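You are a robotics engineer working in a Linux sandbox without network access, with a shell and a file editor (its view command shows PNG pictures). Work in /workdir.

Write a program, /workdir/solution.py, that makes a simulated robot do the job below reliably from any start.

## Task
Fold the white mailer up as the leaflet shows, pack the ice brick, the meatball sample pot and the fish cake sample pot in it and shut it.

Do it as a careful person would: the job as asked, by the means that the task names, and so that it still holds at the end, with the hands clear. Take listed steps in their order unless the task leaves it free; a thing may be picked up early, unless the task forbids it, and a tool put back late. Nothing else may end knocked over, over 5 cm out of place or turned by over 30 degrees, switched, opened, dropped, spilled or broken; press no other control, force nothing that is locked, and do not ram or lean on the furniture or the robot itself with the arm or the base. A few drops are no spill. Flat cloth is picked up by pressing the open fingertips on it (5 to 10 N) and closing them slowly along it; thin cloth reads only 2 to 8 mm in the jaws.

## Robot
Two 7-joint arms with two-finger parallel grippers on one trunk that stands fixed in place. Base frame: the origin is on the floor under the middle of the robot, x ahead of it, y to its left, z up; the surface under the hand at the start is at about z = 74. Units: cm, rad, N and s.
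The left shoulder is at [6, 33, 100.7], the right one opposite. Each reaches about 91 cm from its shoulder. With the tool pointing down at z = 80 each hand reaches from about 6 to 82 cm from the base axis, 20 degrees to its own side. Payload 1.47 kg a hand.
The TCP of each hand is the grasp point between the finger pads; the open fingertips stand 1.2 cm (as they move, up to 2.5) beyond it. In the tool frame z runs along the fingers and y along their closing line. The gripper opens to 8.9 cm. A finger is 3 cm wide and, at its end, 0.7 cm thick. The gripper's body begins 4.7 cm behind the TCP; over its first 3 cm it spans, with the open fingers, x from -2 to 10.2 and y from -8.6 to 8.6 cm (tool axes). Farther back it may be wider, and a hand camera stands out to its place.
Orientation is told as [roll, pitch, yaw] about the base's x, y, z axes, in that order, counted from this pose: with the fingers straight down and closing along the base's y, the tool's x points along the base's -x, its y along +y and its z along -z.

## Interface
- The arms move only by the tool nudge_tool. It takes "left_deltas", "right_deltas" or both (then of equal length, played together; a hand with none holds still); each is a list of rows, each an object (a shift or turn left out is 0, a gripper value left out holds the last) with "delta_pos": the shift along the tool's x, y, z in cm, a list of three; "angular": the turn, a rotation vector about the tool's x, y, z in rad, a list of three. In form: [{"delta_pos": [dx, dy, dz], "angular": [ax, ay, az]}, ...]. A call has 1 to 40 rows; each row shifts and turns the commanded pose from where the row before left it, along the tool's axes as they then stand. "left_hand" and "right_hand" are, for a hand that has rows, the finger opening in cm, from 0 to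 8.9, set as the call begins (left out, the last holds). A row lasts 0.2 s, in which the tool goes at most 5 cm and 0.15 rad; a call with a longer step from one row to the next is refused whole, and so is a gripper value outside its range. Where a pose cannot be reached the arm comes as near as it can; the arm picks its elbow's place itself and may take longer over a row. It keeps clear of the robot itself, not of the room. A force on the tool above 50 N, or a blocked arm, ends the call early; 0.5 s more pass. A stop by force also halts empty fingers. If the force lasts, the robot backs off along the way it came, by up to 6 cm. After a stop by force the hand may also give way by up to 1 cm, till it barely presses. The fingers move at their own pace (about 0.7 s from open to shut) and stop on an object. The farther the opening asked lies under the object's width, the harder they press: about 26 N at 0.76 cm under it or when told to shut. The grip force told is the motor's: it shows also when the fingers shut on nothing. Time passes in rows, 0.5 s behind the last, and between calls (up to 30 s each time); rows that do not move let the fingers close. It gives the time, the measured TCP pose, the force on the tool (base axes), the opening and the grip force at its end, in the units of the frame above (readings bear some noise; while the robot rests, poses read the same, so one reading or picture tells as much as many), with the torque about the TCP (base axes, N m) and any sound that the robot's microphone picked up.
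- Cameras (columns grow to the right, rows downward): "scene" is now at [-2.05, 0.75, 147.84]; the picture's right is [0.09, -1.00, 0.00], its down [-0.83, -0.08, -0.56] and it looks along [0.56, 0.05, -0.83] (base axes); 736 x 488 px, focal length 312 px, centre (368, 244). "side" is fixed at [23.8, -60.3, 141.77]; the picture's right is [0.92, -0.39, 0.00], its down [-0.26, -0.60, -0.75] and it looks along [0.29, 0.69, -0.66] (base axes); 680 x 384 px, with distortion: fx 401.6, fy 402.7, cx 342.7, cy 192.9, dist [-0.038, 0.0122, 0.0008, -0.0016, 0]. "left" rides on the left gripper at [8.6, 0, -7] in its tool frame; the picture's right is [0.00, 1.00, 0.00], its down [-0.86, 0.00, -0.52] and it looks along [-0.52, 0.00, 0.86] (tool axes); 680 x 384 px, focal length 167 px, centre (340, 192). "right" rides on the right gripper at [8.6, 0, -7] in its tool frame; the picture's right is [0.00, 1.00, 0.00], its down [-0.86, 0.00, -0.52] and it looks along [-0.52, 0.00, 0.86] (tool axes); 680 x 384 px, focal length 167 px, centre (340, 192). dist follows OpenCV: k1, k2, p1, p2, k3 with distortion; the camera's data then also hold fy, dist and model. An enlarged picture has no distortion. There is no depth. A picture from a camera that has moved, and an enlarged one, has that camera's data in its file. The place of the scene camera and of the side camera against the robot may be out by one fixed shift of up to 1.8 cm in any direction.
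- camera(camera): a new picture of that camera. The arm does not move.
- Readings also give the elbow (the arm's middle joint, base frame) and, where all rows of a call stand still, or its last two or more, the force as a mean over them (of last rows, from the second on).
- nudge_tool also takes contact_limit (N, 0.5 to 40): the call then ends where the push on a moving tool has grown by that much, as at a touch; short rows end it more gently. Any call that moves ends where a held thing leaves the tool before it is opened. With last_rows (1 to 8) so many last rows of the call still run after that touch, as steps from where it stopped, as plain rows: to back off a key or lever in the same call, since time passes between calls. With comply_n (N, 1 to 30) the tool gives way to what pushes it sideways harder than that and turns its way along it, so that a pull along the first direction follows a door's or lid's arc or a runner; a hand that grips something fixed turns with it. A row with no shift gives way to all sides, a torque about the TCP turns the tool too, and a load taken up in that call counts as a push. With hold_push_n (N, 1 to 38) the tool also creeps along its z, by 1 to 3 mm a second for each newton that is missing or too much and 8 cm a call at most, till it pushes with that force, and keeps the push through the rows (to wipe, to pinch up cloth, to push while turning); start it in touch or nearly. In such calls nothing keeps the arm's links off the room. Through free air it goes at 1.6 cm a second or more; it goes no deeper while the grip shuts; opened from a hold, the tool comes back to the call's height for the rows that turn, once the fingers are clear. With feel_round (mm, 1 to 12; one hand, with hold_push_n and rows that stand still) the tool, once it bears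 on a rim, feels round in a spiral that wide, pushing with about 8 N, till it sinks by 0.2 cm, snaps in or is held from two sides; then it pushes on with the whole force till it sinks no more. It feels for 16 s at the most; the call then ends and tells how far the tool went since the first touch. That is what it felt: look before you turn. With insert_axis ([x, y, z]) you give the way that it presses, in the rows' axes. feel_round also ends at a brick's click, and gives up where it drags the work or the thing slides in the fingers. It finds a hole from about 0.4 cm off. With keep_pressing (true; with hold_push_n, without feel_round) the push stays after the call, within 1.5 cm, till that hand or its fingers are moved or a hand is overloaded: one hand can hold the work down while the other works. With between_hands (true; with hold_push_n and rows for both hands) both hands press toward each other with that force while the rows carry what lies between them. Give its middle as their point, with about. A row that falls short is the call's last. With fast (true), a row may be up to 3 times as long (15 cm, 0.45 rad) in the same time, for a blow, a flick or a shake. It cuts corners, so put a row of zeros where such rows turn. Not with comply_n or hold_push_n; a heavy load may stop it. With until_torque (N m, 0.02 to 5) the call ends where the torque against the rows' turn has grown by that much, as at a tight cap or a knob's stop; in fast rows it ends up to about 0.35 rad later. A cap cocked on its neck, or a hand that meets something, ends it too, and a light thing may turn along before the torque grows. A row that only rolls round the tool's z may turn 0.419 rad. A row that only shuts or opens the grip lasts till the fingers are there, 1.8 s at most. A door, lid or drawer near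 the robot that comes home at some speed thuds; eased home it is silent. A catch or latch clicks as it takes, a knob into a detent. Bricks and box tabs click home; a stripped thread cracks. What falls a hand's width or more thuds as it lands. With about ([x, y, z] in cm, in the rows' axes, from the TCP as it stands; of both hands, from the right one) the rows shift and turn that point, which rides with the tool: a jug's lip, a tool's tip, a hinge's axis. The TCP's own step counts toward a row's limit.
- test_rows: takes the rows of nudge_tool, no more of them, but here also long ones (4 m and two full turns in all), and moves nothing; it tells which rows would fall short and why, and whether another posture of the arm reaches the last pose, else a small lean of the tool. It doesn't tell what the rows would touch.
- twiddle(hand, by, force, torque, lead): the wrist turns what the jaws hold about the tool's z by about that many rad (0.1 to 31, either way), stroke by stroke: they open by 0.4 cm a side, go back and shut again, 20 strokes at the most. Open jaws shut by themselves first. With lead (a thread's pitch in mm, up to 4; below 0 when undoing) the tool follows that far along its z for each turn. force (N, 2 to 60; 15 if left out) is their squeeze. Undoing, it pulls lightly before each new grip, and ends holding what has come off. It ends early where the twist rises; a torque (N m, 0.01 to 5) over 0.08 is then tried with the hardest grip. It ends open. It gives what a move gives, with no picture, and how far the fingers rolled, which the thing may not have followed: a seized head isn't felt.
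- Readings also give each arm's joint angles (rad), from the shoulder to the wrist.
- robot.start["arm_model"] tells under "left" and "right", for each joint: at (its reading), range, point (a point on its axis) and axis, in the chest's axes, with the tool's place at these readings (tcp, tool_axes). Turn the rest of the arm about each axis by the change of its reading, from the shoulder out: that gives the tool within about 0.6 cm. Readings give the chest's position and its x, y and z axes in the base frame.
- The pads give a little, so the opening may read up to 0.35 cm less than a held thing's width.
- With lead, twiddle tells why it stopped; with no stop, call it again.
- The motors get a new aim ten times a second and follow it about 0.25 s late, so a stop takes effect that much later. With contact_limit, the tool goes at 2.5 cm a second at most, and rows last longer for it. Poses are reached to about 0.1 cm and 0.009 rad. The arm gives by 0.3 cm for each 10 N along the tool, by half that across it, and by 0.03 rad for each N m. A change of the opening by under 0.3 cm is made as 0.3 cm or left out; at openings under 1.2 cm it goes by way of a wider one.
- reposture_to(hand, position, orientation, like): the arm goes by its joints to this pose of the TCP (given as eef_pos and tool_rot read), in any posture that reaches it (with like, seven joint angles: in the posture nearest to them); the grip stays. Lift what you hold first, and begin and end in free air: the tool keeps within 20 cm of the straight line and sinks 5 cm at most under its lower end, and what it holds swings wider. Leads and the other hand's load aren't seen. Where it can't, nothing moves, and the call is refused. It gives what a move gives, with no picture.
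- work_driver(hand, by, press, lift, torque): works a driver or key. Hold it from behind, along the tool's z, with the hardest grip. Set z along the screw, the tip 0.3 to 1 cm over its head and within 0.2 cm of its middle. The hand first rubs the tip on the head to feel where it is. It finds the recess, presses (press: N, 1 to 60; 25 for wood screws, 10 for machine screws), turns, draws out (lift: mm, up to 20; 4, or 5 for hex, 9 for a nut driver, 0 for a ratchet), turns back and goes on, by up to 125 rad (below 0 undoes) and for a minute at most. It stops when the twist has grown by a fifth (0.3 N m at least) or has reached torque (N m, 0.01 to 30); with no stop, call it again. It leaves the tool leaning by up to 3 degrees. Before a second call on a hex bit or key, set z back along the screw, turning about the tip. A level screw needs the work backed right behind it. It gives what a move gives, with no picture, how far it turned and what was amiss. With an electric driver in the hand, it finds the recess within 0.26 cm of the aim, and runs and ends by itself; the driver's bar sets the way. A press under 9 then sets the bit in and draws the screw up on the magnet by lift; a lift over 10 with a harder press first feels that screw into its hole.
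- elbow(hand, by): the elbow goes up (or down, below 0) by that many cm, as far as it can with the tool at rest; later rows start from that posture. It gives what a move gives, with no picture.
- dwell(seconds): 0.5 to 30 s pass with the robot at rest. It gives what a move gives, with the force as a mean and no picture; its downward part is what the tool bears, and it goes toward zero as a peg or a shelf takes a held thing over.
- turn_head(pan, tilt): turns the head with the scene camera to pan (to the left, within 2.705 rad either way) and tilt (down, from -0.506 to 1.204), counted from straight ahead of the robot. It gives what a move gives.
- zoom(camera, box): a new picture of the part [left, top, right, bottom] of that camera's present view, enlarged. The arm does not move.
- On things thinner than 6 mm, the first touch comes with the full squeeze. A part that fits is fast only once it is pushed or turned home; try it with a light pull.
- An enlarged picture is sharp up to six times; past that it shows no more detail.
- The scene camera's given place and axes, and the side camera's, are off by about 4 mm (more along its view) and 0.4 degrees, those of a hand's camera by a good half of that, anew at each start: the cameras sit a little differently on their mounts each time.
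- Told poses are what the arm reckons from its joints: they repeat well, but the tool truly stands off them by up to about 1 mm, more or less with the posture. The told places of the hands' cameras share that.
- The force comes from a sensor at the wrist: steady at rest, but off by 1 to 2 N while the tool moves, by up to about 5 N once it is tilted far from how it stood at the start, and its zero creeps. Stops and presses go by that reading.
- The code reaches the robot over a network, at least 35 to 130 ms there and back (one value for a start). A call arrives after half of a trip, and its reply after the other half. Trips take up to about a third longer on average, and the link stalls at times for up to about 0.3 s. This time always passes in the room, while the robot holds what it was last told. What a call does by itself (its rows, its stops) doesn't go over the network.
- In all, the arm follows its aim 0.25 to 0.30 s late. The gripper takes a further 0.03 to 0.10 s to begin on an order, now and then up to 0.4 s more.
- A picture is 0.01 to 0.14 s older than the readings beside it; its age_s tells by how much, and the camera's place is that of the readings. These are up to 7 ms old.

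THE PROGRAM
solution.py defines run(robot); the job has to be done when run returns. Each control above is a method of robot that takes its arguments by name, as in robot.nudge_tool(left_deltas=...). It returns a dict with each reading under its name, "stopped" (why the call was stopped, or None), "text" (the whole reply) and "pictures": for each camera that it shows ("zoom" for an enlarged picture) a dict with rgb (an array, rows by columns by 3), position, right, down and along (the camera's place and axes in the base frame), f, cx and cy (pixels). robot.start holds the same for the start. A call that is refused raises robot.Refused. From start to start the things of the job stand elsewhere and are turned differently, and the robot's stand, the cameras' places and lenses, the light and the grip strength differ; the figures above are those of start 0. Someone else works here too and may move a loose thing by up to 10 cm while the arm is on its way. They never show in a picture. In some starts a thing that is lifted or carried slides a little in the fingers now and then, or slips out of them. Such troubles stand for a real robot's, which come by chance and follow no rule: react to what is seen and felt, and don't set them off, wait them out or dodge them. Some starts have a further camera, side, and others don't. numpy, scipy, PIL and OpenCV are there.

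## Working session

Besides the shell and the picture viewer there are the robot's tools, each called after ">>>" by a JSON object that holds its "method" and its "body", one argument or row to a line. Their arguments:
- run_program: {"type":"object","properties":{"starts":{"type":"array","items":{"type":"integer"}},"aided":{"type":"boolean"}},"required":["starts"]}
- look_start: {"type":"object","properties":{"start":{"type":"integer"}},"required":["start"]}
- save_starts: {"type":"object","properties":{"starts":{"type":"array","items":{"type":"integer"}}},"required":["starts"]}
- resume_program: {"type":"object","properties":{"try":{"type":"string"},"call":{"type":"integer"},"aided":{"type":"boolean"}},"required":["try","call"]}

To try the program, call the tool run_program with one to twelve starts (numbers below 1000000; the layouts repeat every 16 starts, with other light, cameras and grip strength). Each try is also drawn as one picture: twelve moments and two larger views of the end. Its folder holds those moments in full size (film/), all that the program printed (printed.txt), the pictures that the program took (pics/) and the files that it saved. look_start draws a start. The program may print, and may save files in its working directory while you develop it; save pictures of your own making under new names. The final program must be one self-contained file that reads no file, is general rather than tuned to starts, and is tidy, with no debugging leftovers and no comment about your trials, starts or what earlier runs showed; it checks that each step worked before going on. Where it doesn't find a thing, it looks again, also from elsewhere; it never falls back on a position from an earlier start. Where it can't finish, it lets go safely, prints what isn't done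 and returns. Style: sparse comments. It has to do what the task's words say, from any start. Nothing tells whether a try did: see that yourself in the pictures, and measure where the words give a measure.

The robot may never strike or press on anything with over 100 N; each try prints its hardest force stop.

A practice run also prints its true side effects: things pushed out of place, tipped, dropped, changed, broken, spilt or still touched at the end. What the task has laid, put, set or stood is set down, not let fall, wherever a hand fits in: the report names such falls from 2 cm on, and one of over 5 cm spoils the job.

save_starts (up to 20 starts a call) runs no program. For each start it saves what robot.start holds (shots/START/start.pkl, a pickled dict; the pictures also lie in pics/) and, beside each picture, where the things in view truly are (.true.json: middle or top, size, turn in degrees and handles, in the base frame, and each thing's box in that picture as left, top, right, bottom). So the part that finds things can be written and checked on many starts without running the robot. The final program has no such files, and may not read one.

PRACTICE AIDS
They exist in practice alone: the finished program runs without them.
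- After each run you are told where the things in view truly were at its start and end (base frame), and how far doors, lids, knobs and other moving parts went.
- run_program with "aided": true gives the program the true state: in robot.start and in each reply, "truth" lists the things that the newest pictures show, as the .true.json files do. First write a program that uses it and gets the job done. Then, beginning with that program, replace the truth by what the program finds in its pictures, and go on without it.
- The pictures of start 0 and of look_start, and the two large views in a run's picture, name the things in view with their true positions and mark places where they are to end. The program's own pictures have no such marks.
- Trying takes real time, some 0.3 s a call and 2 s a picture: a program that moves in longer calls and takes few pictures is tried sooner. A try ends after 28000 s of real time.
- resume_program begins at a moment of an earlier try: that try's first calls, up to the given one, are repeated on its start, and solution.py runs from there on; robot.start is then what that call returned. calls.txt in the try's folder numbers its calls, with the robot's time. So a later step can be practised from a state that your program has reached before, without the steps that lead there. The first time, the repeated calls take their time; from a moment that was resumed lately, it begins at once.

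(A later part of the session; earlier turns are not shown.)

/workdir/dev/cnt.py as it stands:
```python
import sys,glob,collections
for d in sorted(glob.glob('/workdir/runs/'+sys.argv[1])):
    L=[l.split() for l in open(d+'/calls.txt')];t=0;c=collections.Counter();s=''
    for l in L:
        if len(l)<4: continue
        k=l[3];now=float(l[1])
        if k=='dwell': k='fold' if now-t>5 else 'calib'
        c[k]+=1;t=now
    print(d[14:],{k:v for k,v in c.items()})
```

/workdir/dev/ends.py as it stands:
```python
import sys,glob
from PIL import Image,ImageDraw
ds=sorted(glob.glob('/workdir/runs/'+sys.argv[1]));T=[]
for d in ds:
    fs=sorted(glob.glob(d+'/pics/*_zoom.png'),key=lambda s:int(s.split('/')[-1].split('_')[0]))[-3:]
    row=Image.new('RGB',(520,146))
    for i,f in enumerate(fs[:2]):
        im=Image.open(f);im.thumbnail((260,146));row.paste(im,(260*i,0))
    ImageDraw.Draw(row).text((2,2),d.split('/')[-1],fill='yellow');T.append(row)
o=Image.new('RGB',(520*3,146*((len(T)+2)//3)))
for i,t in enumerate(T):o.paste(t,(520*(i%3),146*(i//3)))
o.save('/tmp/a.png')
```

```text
truly, at the start (base frame, cm): white mailer middle [38.8, -4.6, 74.1], turned -67.0 degrees; ice brick middle [39.5, -27.9, 75.0], turned -95.0 degrees; white mailer inside top [39.2, -4.5, 74.3], turned -67.0 degrees; meatball sample pot middle [60.1, 22.6, 75.1], turned -88.0 degrees; fish cake sample pot middle [47.7, 18.6, 75.1], turned -61.0 degrees; white mailer right outer wall middle [43.6, -15.7, 74.1], turned to -0.0 degrees (shut 90.0, open 0.0); white mailer right wall top middle [44.7, -18.4, 74.1], turned to -0.0 degrees (shut 90.0, open 0.0); white mailer right inner wall middle [45.9, -21.1, 74.1], turned to 0.0 degrees (shut 90.0, open 0.0); white mailer right front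 ear middle [36.2, -18.0, 74.1], turned to -0.0 degrees (shut 90.0, open 0.0); white mailer right back ear middle [50.3, -11.9, 74.1], turned to 0.0 degrees (shut 90.0, open 0.0); white mailer left back ear middle [41.4, 8.7, 74.1], turned to 0.0 degrees (shut 90.0, open 0.0); white mailer left lid wing middle [49.1, 10.8, 74.1], turned to 0.0 degrees (shut 90.0, open 0.0); white mailer front wall middle [31.7, -7.7, 74.1], turned to 0.0 degrees (shut 90.0, open 0.0); white mailer back wall middle [46.0, -1.5, 74.1], turned to -0.0 degrees (shut 90.0, open 0.0); white mailer right lid wing middle [57.1, -7.8, 74.1], turned to 0.0 degrees (shut 90.0, open 0.0); white mailer left inner wall middle [31.8, 11.8, 74.1], turned to -0.0 degrees (shut 90.0, open 0.0)
truly, at the end (base frame, cm): white mailer middle [45.0, 0.1, 74.1], turned 88.0 degrees; ice brick middle [44.6, -4.2, 75.3], turned -92.0 degrees; white mailer inside top [44.6, 0.1, 74.3], turned 88.0 degrees; meatball sample pot middle [42.4, 1.9, 75.4], turned -47.0 degrees; fish cake sample pot middle [46.4, 4.1, 75.4], turned -63.0 degrees; white mailer right wall top middle [45.3, 9.1, 79.5], turned to 87.9 degrees (shut 90.0, open 0.0); white mailer left wall top middle [44.7, -9.0, 79.4], turned to 93.6 degrees (shut 90.0, open 0.0); white mailer right back ear middle [42.5, 9.2, 76.6], turned to 89.4 degrees (shut 90.0, open 0.0); white mailer right outer wall middle [45.3, 9.4, 76.8], turned to 89.5 degrees (shut 90.0, open 0.0); white mailer left outer wall middle [44.7, -9.3, 76.8], turned to 89.5 degrees (shut 90.0, open 0.0); white mailer left back ear middle [41.9, -8.9, 76.6], turned to 89.4 degrees (shut 90.0, open 0.0); white mailer right inner wall middle [45.3, 8.7, 76.9], turned to 91.3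 degrees (shut 90.0, open 0.0); white mailer right lid wing middle [45.2, 8.2, 77.3], turned to 91.2 degrees (shut 90.0, open 0.0); white mailer left inner wall middle [44.7, -8.6, 76.8], turned to 85.6 degrees (shut 90.0, open 0.0); white mailer left lid wing middle [44.7, -7.9, 77.3], turned to 97.0 degrees (shut 90.0, open 0.0); white mailer left front ear middle [47.7, -9.0, 76.7], turned to 89.4 degrees (shut 90.0, open 0.0)
truly, parts that move: white mailer right outer wall turns from 90 (shut) to 0 (open) degrees: -0 at the start, -0 to 90.5 on the way, 89.5 at the end; white mailer right wall top turns from 90 (shut) to 0 (open) degrees: -0 at the start, -0 to 99.4 on the way, 87.9 at the end; white mailer right inner wall turns from 90 (shut) to 0 (open) degrees: 0 at the start, 0 to 111.3 on the way, 91.3 at the end; white mailer right front ear turns from 90 (shut) to 0 (open) degrees: -0 at the start, -0.2 to 152.8 on the way, 89.4 at the end; white mailer right back ear turns from 90 (shut) to 0 (open) degrees: 0 at the start, -27.3 to 156 on the way, 89.4 at the end; white mailer left back ear turns from 90 (shut) to 0 (open) degrees: 0 at the start, -27.3 to 158.7 on the way, 89.4 at the end; white mailer left lid wing turns from 90 (shut) to 0 (open) degrees: 0 at the start, -1.2 to 163.1 on the way, 97 at the end; white mailer front wall turns from 90 (shut) to 0 (open) degrees: 0 at the start, 0 to 130.4 on the way, 89 at the end
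The mailer is folded, packed and shut.

start 250006: the program ran to its end; ended at 851 s after 499 calls; force stops 0; side effects: none; picture: runs/103_start250006/film.png
truly, at the start (base frame, cm): white mailer middle [51.9, 0.0, 74.1], turned 31.0 degrees; ice brick middle [56.1, -29.4, 75.0], turned -104.0 degrees; white mailer inside top [51.7, 0.3, 74.3], turned 31.0 degrees; meatball sample pot middle [57.2, 32.9, 75.1], turned 94.0 degrees; fish cake sample pot middle [60.9, 25.2, 75.1], turned 167.0 degrees; white mailer tuck flap middle [40.1, 19.4, 74.1], turned to -0.0 degrees (shut 90.0, open 0.0); white mailer right lid wing middle [52.5, 18.5, 74.1], turned to 0.0 degrees (shut 90.0, open 0.0); white mailer lid middle [43.9, 13.2, 74.1], turned to -0.0 degrees (shut 90.0, open 0.0); white mailer right back ear middle [57.5, 12.4, 74.1], turned to 0.0 degrees (shut 90.0, open 0.0); white mailer back wall middle [47.8, 6.6, 74.1], turned to -0.0 degrees (shut 90.0, open 0.0); white mailer left lid wing middle [35.2, 7.9, 74.1], turned to 0.0 degrees (shut 90.0, open 0.0); white mailer left inner wall middle [36.7, -9.4, 74.1], turned to -0.0 degrees (shut 90.0, open 0.0); white mailer left wall top middle [39.1, -7.8, 74.1], turned to -0.0 degrees (shut 90.0, open 0.0); white mailer left outer wall middle [41.7, -6.3, 74.1], turned to -0.0 degrees (shut 90.0, open 0.0); white mailer left front ear middle [46.3, -12.4, 74.1], turned to -0.0 degrees (shut 90.0, open 0.0); white mailer left back ear middle [38.3, 0.7, 74.1], turned to 0.0 degrees (shut 90.0, open 0.0)
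truly, at the end (base frame, cm): white mailer middle [45.7, -0.2, 74.1], turned 88.0 degrees; ice brick middle [45.1, -4.6, 75.3], turned -91.0 degrees; white mailer inside top [45.3, -0.2, 74.3], turned 88.0 degrees; meatball sample pot middle [43.1, 1.6, 75.4], turned 151.0 degrees; fish cake sample pot middle [47.2, 3.6, 75.4], turned 166.0 degrees; white mailer left wall top middle [45.4, -9.2, 79.5], turned to 89.4 degrees (shut 90.0, open 0.0); white mailer right wall top middle [46.1, 8.8, 79.4], turned to 91.5 degrees (shut 90.0, open 0.0); white mailer left outer wall middle [45.4, -9.6, 76.8], turned to 89.5 degrees (shut 90.0, open 0.0); white mailer left back ear middle [42.5, -9.1, 76.6], turned to 89.4 degrees (shut 90.0, open 0.0); white mailer right back ear middle [43.3, 8.9, 76.6], turned to 89.4 degrees (shut 90.0, open 0.0); white mailer right outer wall middle [46.1, 9.1, 76.8], turned to 89.5 degrees (shut 90.0, open 0.0); white mailer left inner wall middle [45.4, -8.8, 76.9], turned to 89.8 degrees (shut 90.0, open 0.0); white mailer left lid wing middle [45.4, -8.3, 77.3], turned to 92.6 degrees (shut 90.0, open 0.0); white mailer left front ear middle [48.3, -9.3, 76.7], turned to 89.4 degrees (shut 90.0, open 0.0); white mailer right inner wall middle [46.1, 8.4, 76.9], turned to 87.7 degrees (shut 90.0, open 0.0); white mailer right lid wing middle [46.0, 7.9, 77.3], turned to 92.1 degrees (shut 90.0, open 0.0)
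truly, parts that move: white mailer tuck flap turns from 90 (shut) to 0 (open) degrees: -0 at the start, -0.6 to 127.9 on the way, 88.3 at the end; white mailer right lid wing turns from 90 (shut) to 0 (open) degrees: 0 at the start, 0 to 155.5 on the way, 92.1 at the end; white mailer lid turns from 90 (shut) to 0 (open) degrees: -0 at the start, -0.5 to 91.2 on the way, 91.2 at the end; white mailer right back ear turns from 90 (shut) to 0 (open) degrees: 0 at the start, -26.2 to 160.1 on the way, 89.4 at the end; white mailer back wall turns from 90 (shut) to 0 (open) degrees: -0 at the start, -0 to 147.2 on the way, 91.4 at the end; white mailer left lid wing turns from 90 (shut) to 0 (open) degrees: 0 at the start, -0.7 to 156.6 on the way, 92.6 at the end; white mailer left inner wall turns from 90 (shut) to 0 (open) degrees: -0 at the start, -0 to 107.9 on the way, 89.8 at the end; white mailer left wall top turns from 90 (shut) to 0 (open) degrees: -0 at the start, -0 to 98.9 on the way, 89.4 at the end
The mailer is folded, packed and shut.

start 404041: the program ran to its end; ended at 893 s after 517 calls; force stops 0; side effects: none; picture: runs/103_start404041/film.png
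truly, at the start (base frame, cm): white mailer middle [45.7, -10.3, 74.1], turned 106.0 degrees; ice brick middle [35.5, -33.3, 75.0], turned 116.0 degrees; white mailer inside top [45.3, -10.4, 74.3], turned 106.0 degrees; meatball sample pot middle [50.5, 14.8, 75.1], turned -77.0 degrees; fish cake sample pot middle [35.1, 17.3, 75.1], turned -105.0 degrees; white mailer right inner wall middle [40.9, 6.9, 74.1], turned to 0.0 degrees (shut 90.0, open 0.0); white mailer right wall top middle [41.7, 4.1, 74.1], turned to -0.0 degrees (shut 90.0, open 0.0); white mailer right front ear middle [50.1, 2.5, 74.1], turned to -0.0 degrees (shut 90.0, open 0.0); white mailer right outer wall middle [42.5, 1.2, 74.1], turned to -0.0 degrees (shut 90.0, open 0.0); white mailer left outer wall middle [48.9, -21.9, 74.1], turned to -0.0 degrees (shut 90.0, open 0.0); white mailer left back ear middle [41.3, -23.2, 74.1], turned to 0.0 degrees (shut 90.0, open 0.0); white mailer left wall top middle [49.7, -24.8, 74.1], turned to -0.0 degrees (shut 90.0, open 0.0); white mailer left inner wall middle [50.5, -27.6, 74.1], turned to -0.0 degrees (shut 90.0, open 0.0); white mailer left front ear middle [56.1, -19.1, 74.1], turned to -0.0 degrees (shut 90.0, open 0.0); white mailer right back ear middle [35.3, -1.6, 74.1], turned to 0.0 degrees (shut 90.0, open 0.0); white mailer back wall middle [38.2, -12.4, 74.1], turned to -0.0 degrees (shut 90.0, open 0.0)
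truly, at the end (base frame, cm): white mailer middle [47.4, 0.0, 74.1], turned 85.0 degrees; ice brick middle [46.7, -4.2, 75.3], turned 85.0 degrees; white mailer inside top [47.0, 0.0, 74.3], turned 85.0 degrees; meatball sample pot middle [45.2, 2.0, 75.4], turned -127.0 degrees; fish cake sample pot middle [49.3, 4.0, 75.4], turned -110.0 degrees; white mailer left wall top middle [46.6, -9.0, 79.4], turned to 93.3 degrees (shut 90.0, open 0.0); white mailer right wall top middle [48.2, 9.0, 79.5], turned to 90.4 degrees (shut 90.0, open 0.0); white mailer left outer wall middle [46.6, -9.3, 76.8], turned to 89.5 degrees (shut 90.0, open 0.0); white mailer right back ear middle [45.3, 9.2, 76.6], turned to 89.4 degrees (shut 90.0, open 0.0); white mailer left back ear middle [43.7, -8.8, 76.6], turned to 89.4 degrees (shut 90.0, open 0.0); white mailer right outer wall middle [48.2, 9.3, 76.8], turned to 89.5 degrees (shut 90.0, open 0.0); white mailer left inner wall middle [46.6, -8.6, 76.8], turned to 85.9 degrees (shut 90.0, open 0.0); white mailer left lid wing middle [46.6, -7.9, 77.3], turned to 98.5 degrees (shut 90.0, open 0.0); white mailer right lid wing middle [48.1, 8.2, 77.3], turned to 88.8 degrees (shut 90.0, open 0.0); white mailer left front ear middle [49.5, -9.3, 76.7], turned to 89.4 degrees (shut 90.0, open 0.0); white mailer right inner wall middle [48.1, 8.6, 76.9], turned to 88.9 degrees (shut 90.0, open 0.0)
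truly, parts that move: white mailer right inner wall turns from 90 (shut) to 0 (open) degrees: 0 at the start, 0 to 109.1 on the way, 88.9 at the end; white mailer right wall top turns from 90 (shut) to 0 (open) degrees: -0 at the start, -0 to 99.3 on the way, 90.4 at the end; white mailer right front ear turns from 90 (shut) to 0 (open) degrees: -0 at the start, -0 to 160.3 on the way, 89.4 at the end; white mailer right outer wall turns from 90 (shut) to 0 (open) degrees: -0 at the start, -0 to 90.5 on the way, 89.5 at the end; white mailer left outer wall turns from 90 (shut) to 0 (open) degrees: -0 at the start, -0 to 90.5 on the way, 89.5 at the end; white mailer left back ear turns from 90 (shut) to 0 (open) degrees: 0 at the start, -26.6 to 156.2 on the way, 89.4 at the end; white mailer left wall top turns from 90 (shut) to 0 (open) degrees: -0 at the start, -0 to 99.2 on the way, 93.3 at the end; white mailer left inner wall turns from 90 (shut) to 0 (open) degrees: -0 at the start, -0 to 108 on the way, 85.9 at the end
The mailer is folded, packed and shut.

start 777772: the program ran to its end; ended at 835 s after 488 calls; force stops 0; side effects: none; picture: runs/103_start777772/film.png
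truly, at the start (base frame, cm): white mailer middle [44.2, 3.7, 74.1], turned -1.0 degrees; ice brick middle [48.2, -25.9, 75.0], turned -89.0 degrees; white mailer inside top [44.2, 4.1, 74.3], turned -1.0 degrees; meatball sample pot middle [48.3, 36.9, 75.1], turned -32.0 degrees; fish cake sample pot middle [33.9, 36.5, 75.1], turned 129.0 degrees; white mailer tuck flap middle [44.4, 26.4, 74.1], turned to -0.0 degrees (shut 90.0, open 0.0); white mailer left lid wing middle [34.2, 19.3, 74.1], turned to 0.0 degrees (shut 90.0, open 0.0); white mailer lid middle [44.4, 19.1, 74.1], turned to -0.0 degrees (shut 90.0, open 0.0); white mailer left front ear middle [32.8, -3.8, 74.1], turned to -0.0 degrees (shut 90.0, open 0.0); white mailer front wall middle [44.1, -4.1, 74.1], turned to 0.0 degrees (shut 90.0, open 0.0); white mailer back wall middle [44.3, 11.5, 74.1], turned to -0.0 degrees (shut 90.0, open 0.0); white mailer left back ear middle [33.0, 11.5, 74.1], turned to 0.0 degrees (shut 90.0, open 0.0); white mailer left outer wall middle [32.2, 3.8, 74.1], turned to -0.0 degrees (shut 90.0, open 0.0); white mailer right lid wing middle [54.5, 19.1, 74.1], turned to 0.0 degrees (shut 90.0, open 0.0); white mailer left wall top middle [29.2, 3.9, 74.1], turned to -0.0 degrees (shut 90.0, open 0.0); white mailer left inner wall middle [26.3, 3.9, 74.1], turned to -0.0 degrees (shut 90.0, open 0.0)
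truly, at the end (base frame, cm): white mailer middle [46.8, -0.3, 74.1], turned 88.0 degrees; ice brick middle [46.2, -4.7, 75.3], turned -91.0 degrees; white mailer inside top [46.4, -0.3, 74.3], turned 88.0 degrees; meatball sample pot middle [44.4, 1.6, 75.4], turned -32.0 degrees; fish cake sample pot middle [48.3, 3.9, 75.4], turned 128.0 degrees; white mailer left wall top middle [46.5, -9.3, 79.4], turned to 94.3 degrees (shut 90.0, open 0.0); white mailer right wall top middle [47.0, 8.7, 79.5], turned to 90.3 degrees (shut 90.0, open 0.0); white mailer left back ear middle [43.7, -9.2, 76.6], turned to 89.5 degrees (shut 90.0, open 0.0); white mailer left outer wall middle [46.5, -9.6, 76.8], turned to 89.5 degrees (shut 90.0, open 0.0); white mailer right back ear middle [44.2, 8.8, 76.6], turned to 89.4 degrees (shut 90.0, open 0.0); white mailer right outer wall middle [47.1, 9.1, 76.8], turned to 89.5 degrees (shut 90.0, open 0.0); white mailer left inner wall middle [46.5, -8.9, 76.8], turned to 85.0 degrees (shut 90.0, open 0.0); white mailer left lid wing middle [46.5, -8.3, 77.3], turned to 96.3 degrees (shut 90.0, open 0.0); white mailer right inner wall middle [47.0, 8.4, 76.9], turned to 89.0 degrees (shut 90.0, open 0.0); white mailer right lid wing middle [47.0, 7.9, 77.3], turned to 90.9 degrees (shut 90.0, open 0.0); white mailer left front ear middle [49.5, -9.4, 76.7], turned to 89.4 degrees (shut 90.0, open 0.0)
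truly, parts that move: white mailer tuck flap turns from 90 (shut) to 0 (open) degrees: -0 at the start, -0 to 123.7 on the way, 88.3 at the end; white mailer left lid wing turns from 90 (shut) to 0 (open) degrees: 0 at the start, -0.4 to 162.1 on the way, 96.3 at the end; white mailer lid turns from 90 (shut) to 0 (open) degrees: -0 at the start, -0.5 to 91.2 on the way, 91.2 at the end; white mailer left front ear turns from 90 (shut) to 0 (open) degrees: -0 at the start, -0 to 155.8 on the way, 89.4 at the end; white mailer front wall turns from 90 (shut) to 0 (open) degrees: 0 at the start, 0 to 132.1 on the way, 89 at the end; white mailer back wall turns from 90 (shut) to 0 (open) degrees: -0 at the start, -0 to 146.3 on the way, 91.4 at the end; white mailer left back ear turns from 90 (shut) to 0 (open) degrees: 0 at the start, -23.7 to 153.3 on the way, 89.5 at the end; white mailer left outer wall turns from 90 (shut) to 0 (open) degrees: -0 at the start, -0 to 90.5 on the way, 89.5 at the end
The mailer is folded, packed and shut.
```

```bash
cd /workdir && python3 dev/ends.py '103_*' ; python3 dev/cnt.py '103_*'; cmp solution.py dev/final_v7.py.txt && echo same
```

```text
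103_start123459 {'reposture_to': 18, 'camera': 9, 'zoom': 98, 'nudge_tool': 369, 'calib': 6, 'fold': 9}
103_start250006 {'reposture_to': 18, 'camera': 9, 'zoom': 98, 'nudge_tool': 359, 'calib': 6, 'fold': 9}
103_start404041 {'reposture_to': 18, 'camera': 14, 'zoom': 103, 'nudge_tool': 367, 'calib': 6, 'fold': 9}
103_start6012 {'reposture_to': 16, 'camera': 9, 'zoom': 97, 'nudge_tool': 356, 'calib': 6, 'fold': 9}
103_start6013 {'reposture_to': 16, 'camera': 9, 'zoom': 97, 'nudge_tool': 353, 'calib': 6, 'fold': 9}
103_start6014 {'reposture_to': 18, 'camera': 9, 'zoom': 98, 'nudge_tool': 371, 'calib': 6, 'fold': 9}
103_start6015 {'reposture_to': 18, 'camera': 12, 'zoom': 106, 'nudge_tool': 379, 'calib': 6, 'fold': 9}
103_start71208 {'reposture_to': 18, 'camera': 8, 'zoom': 98, 'nudge_tool': 350, 'calib': 6, 'fold': 9}
103_start71213 {'reposture_to': 16, 'camera': 12, 'zoom': 100, 'nudge_tool': 363, 'calib': 6, 'fold': 9}
103_start777772 {'reposture_to': 16, 'camera': 9, 'zoom': 97, 'nudge_tool': 351, 'calib': 6, 'fold': 9}
103_start83527 {'reposture_to': 18, 'camera': 13, 'zoom': 102, 'nudge_tool': 388, 'calib': 6, 'fold': 9}
103_start90418 {'reposture_to': 18, 'camera': 11, 'zoom': 98, 'nudge_tool': 366, 'calib': 6, 'fold': 9}
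same
```

View /tmp/a.png

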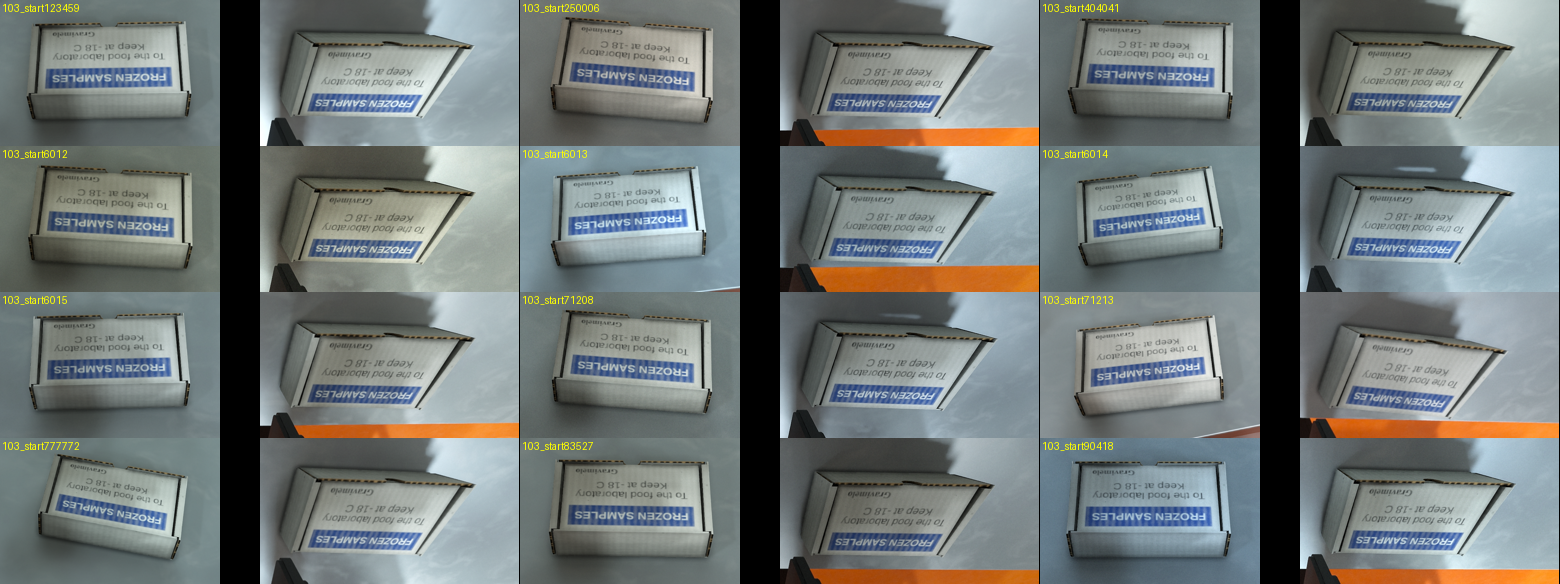

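View /workdir/runs/103_start83527/film.png

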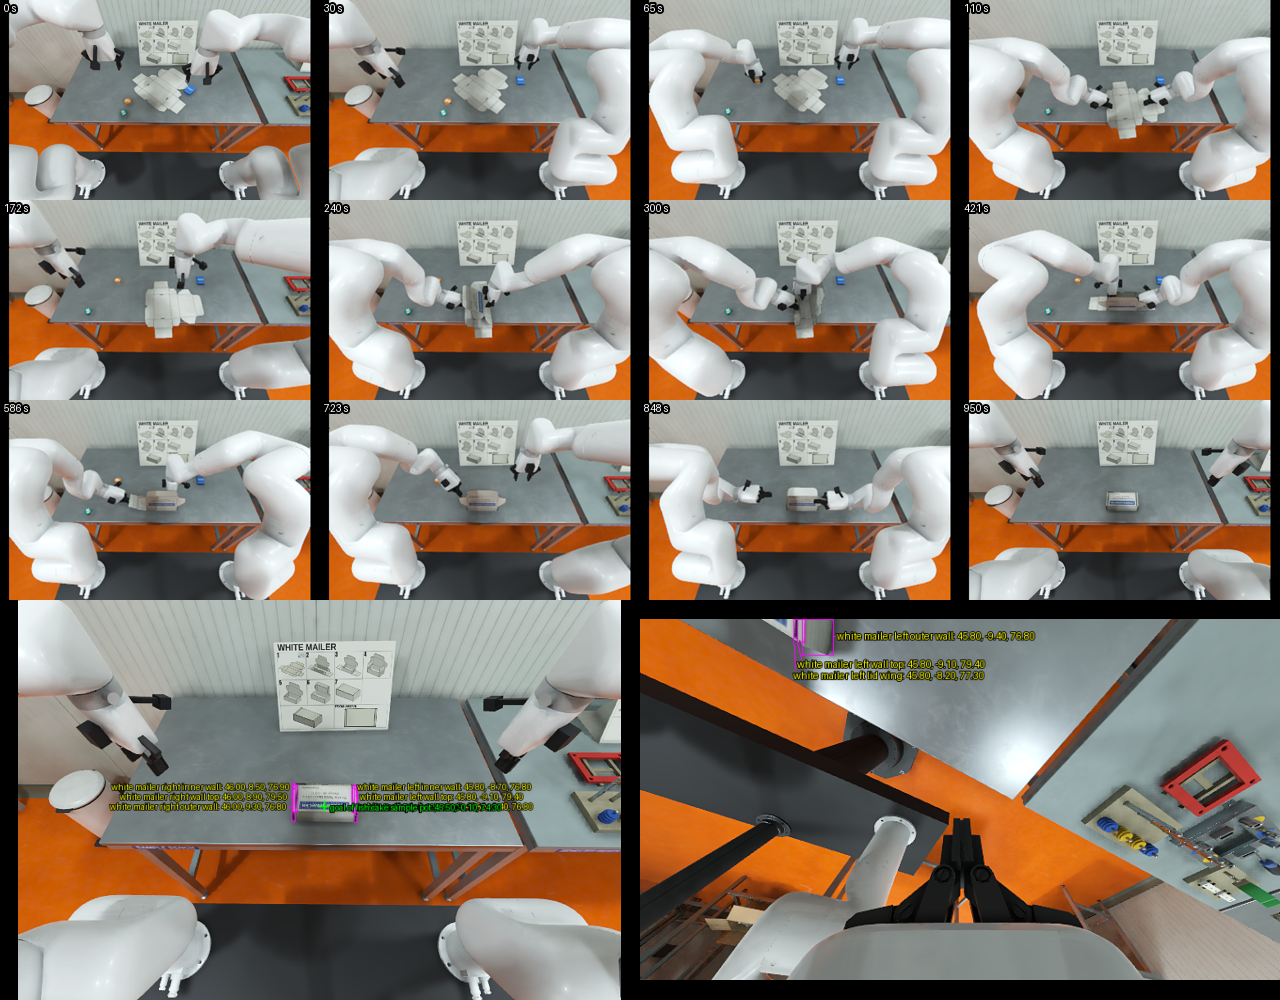

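```bash
cd /workdir && grep -n "^import\|^from\|open(\|truth\|pickle\|imwrite\|\.save(\|np\.load" solution.py; echo ---; grep -n -i -E "(#|\"\"\").*(trial|earlier|start [0-9]|run [0-9]|debug|todo|tuned|showed)" solution.py; echo ---; python3 -m pyflakes solution.py 2>&1 | head; tail -45 solution.py
```

```text
2:import contextlib
3:import copy
4:import re
5:from functools import partial
7:import numpy as np
8:import cv2
9:from scipy import ndimage, optimize, spatial
10:from scipy.spatial.transform import Rotation
---
---
python3.13: No module named pyflakes

    def withdraw(self):
        for action in (Hand.back_off, Hand.home):
            for hand in self.arms.hands:
                with contextlib.suppress(Trouble):
                    action(hand)

    def steps(self):
        left, right = self.arms.hands
        return [('find the things', self.survey),
                ('make room', self.make_room),
                ('lay the blank out', self.place_blank),
                ('fold the back wall', self.stand_back_wall),
                ('fold the front wall', self.stand_front_wall),
                ('turn the mailer', self.turn_to_work),
                ('fold the left ears', partial(self.fold_ears, left, right)),
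                ('fold the right ears', partial(self.fold_ears, right, left)),
                ('lock the right wall', partial(self.fold_side, right, left)),
                ('lock the left wall', partial(self.fold_side, left, right)),
                *[(f'pack the {thing.name}', partial(self.pack, thing)) for thing in THINGS],
                ("fold the lid's flaps", self.fold_lid_flaps),
                ('shut the lid', self.shut)]

    def attempt(self, name, step):
        """Each step begins with a look at how things stand, so it can be taken up again after a trouble."""
        for _ in range(4):
            try:
                step()
                return True
            except (Trouble, ValueError) as trouble:
                print(f'Trying to {name}: {trouble}.')
                self.withdraw()
        return False


def run(robot):
    job = Job(robot)
    steps = job.steps()
    for done, (name, step) in enumerate(steps):
        if not job.attempt(name, step):
            print('Not done:', ', '.join(name for name, _ in steps[done:]) + '.')
            return
    for thing in job.tipped:
        print(f'The {thing.name} is in the mailer but does not stand upright.')
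    print('The mailer is folded, packed and shut.')
```

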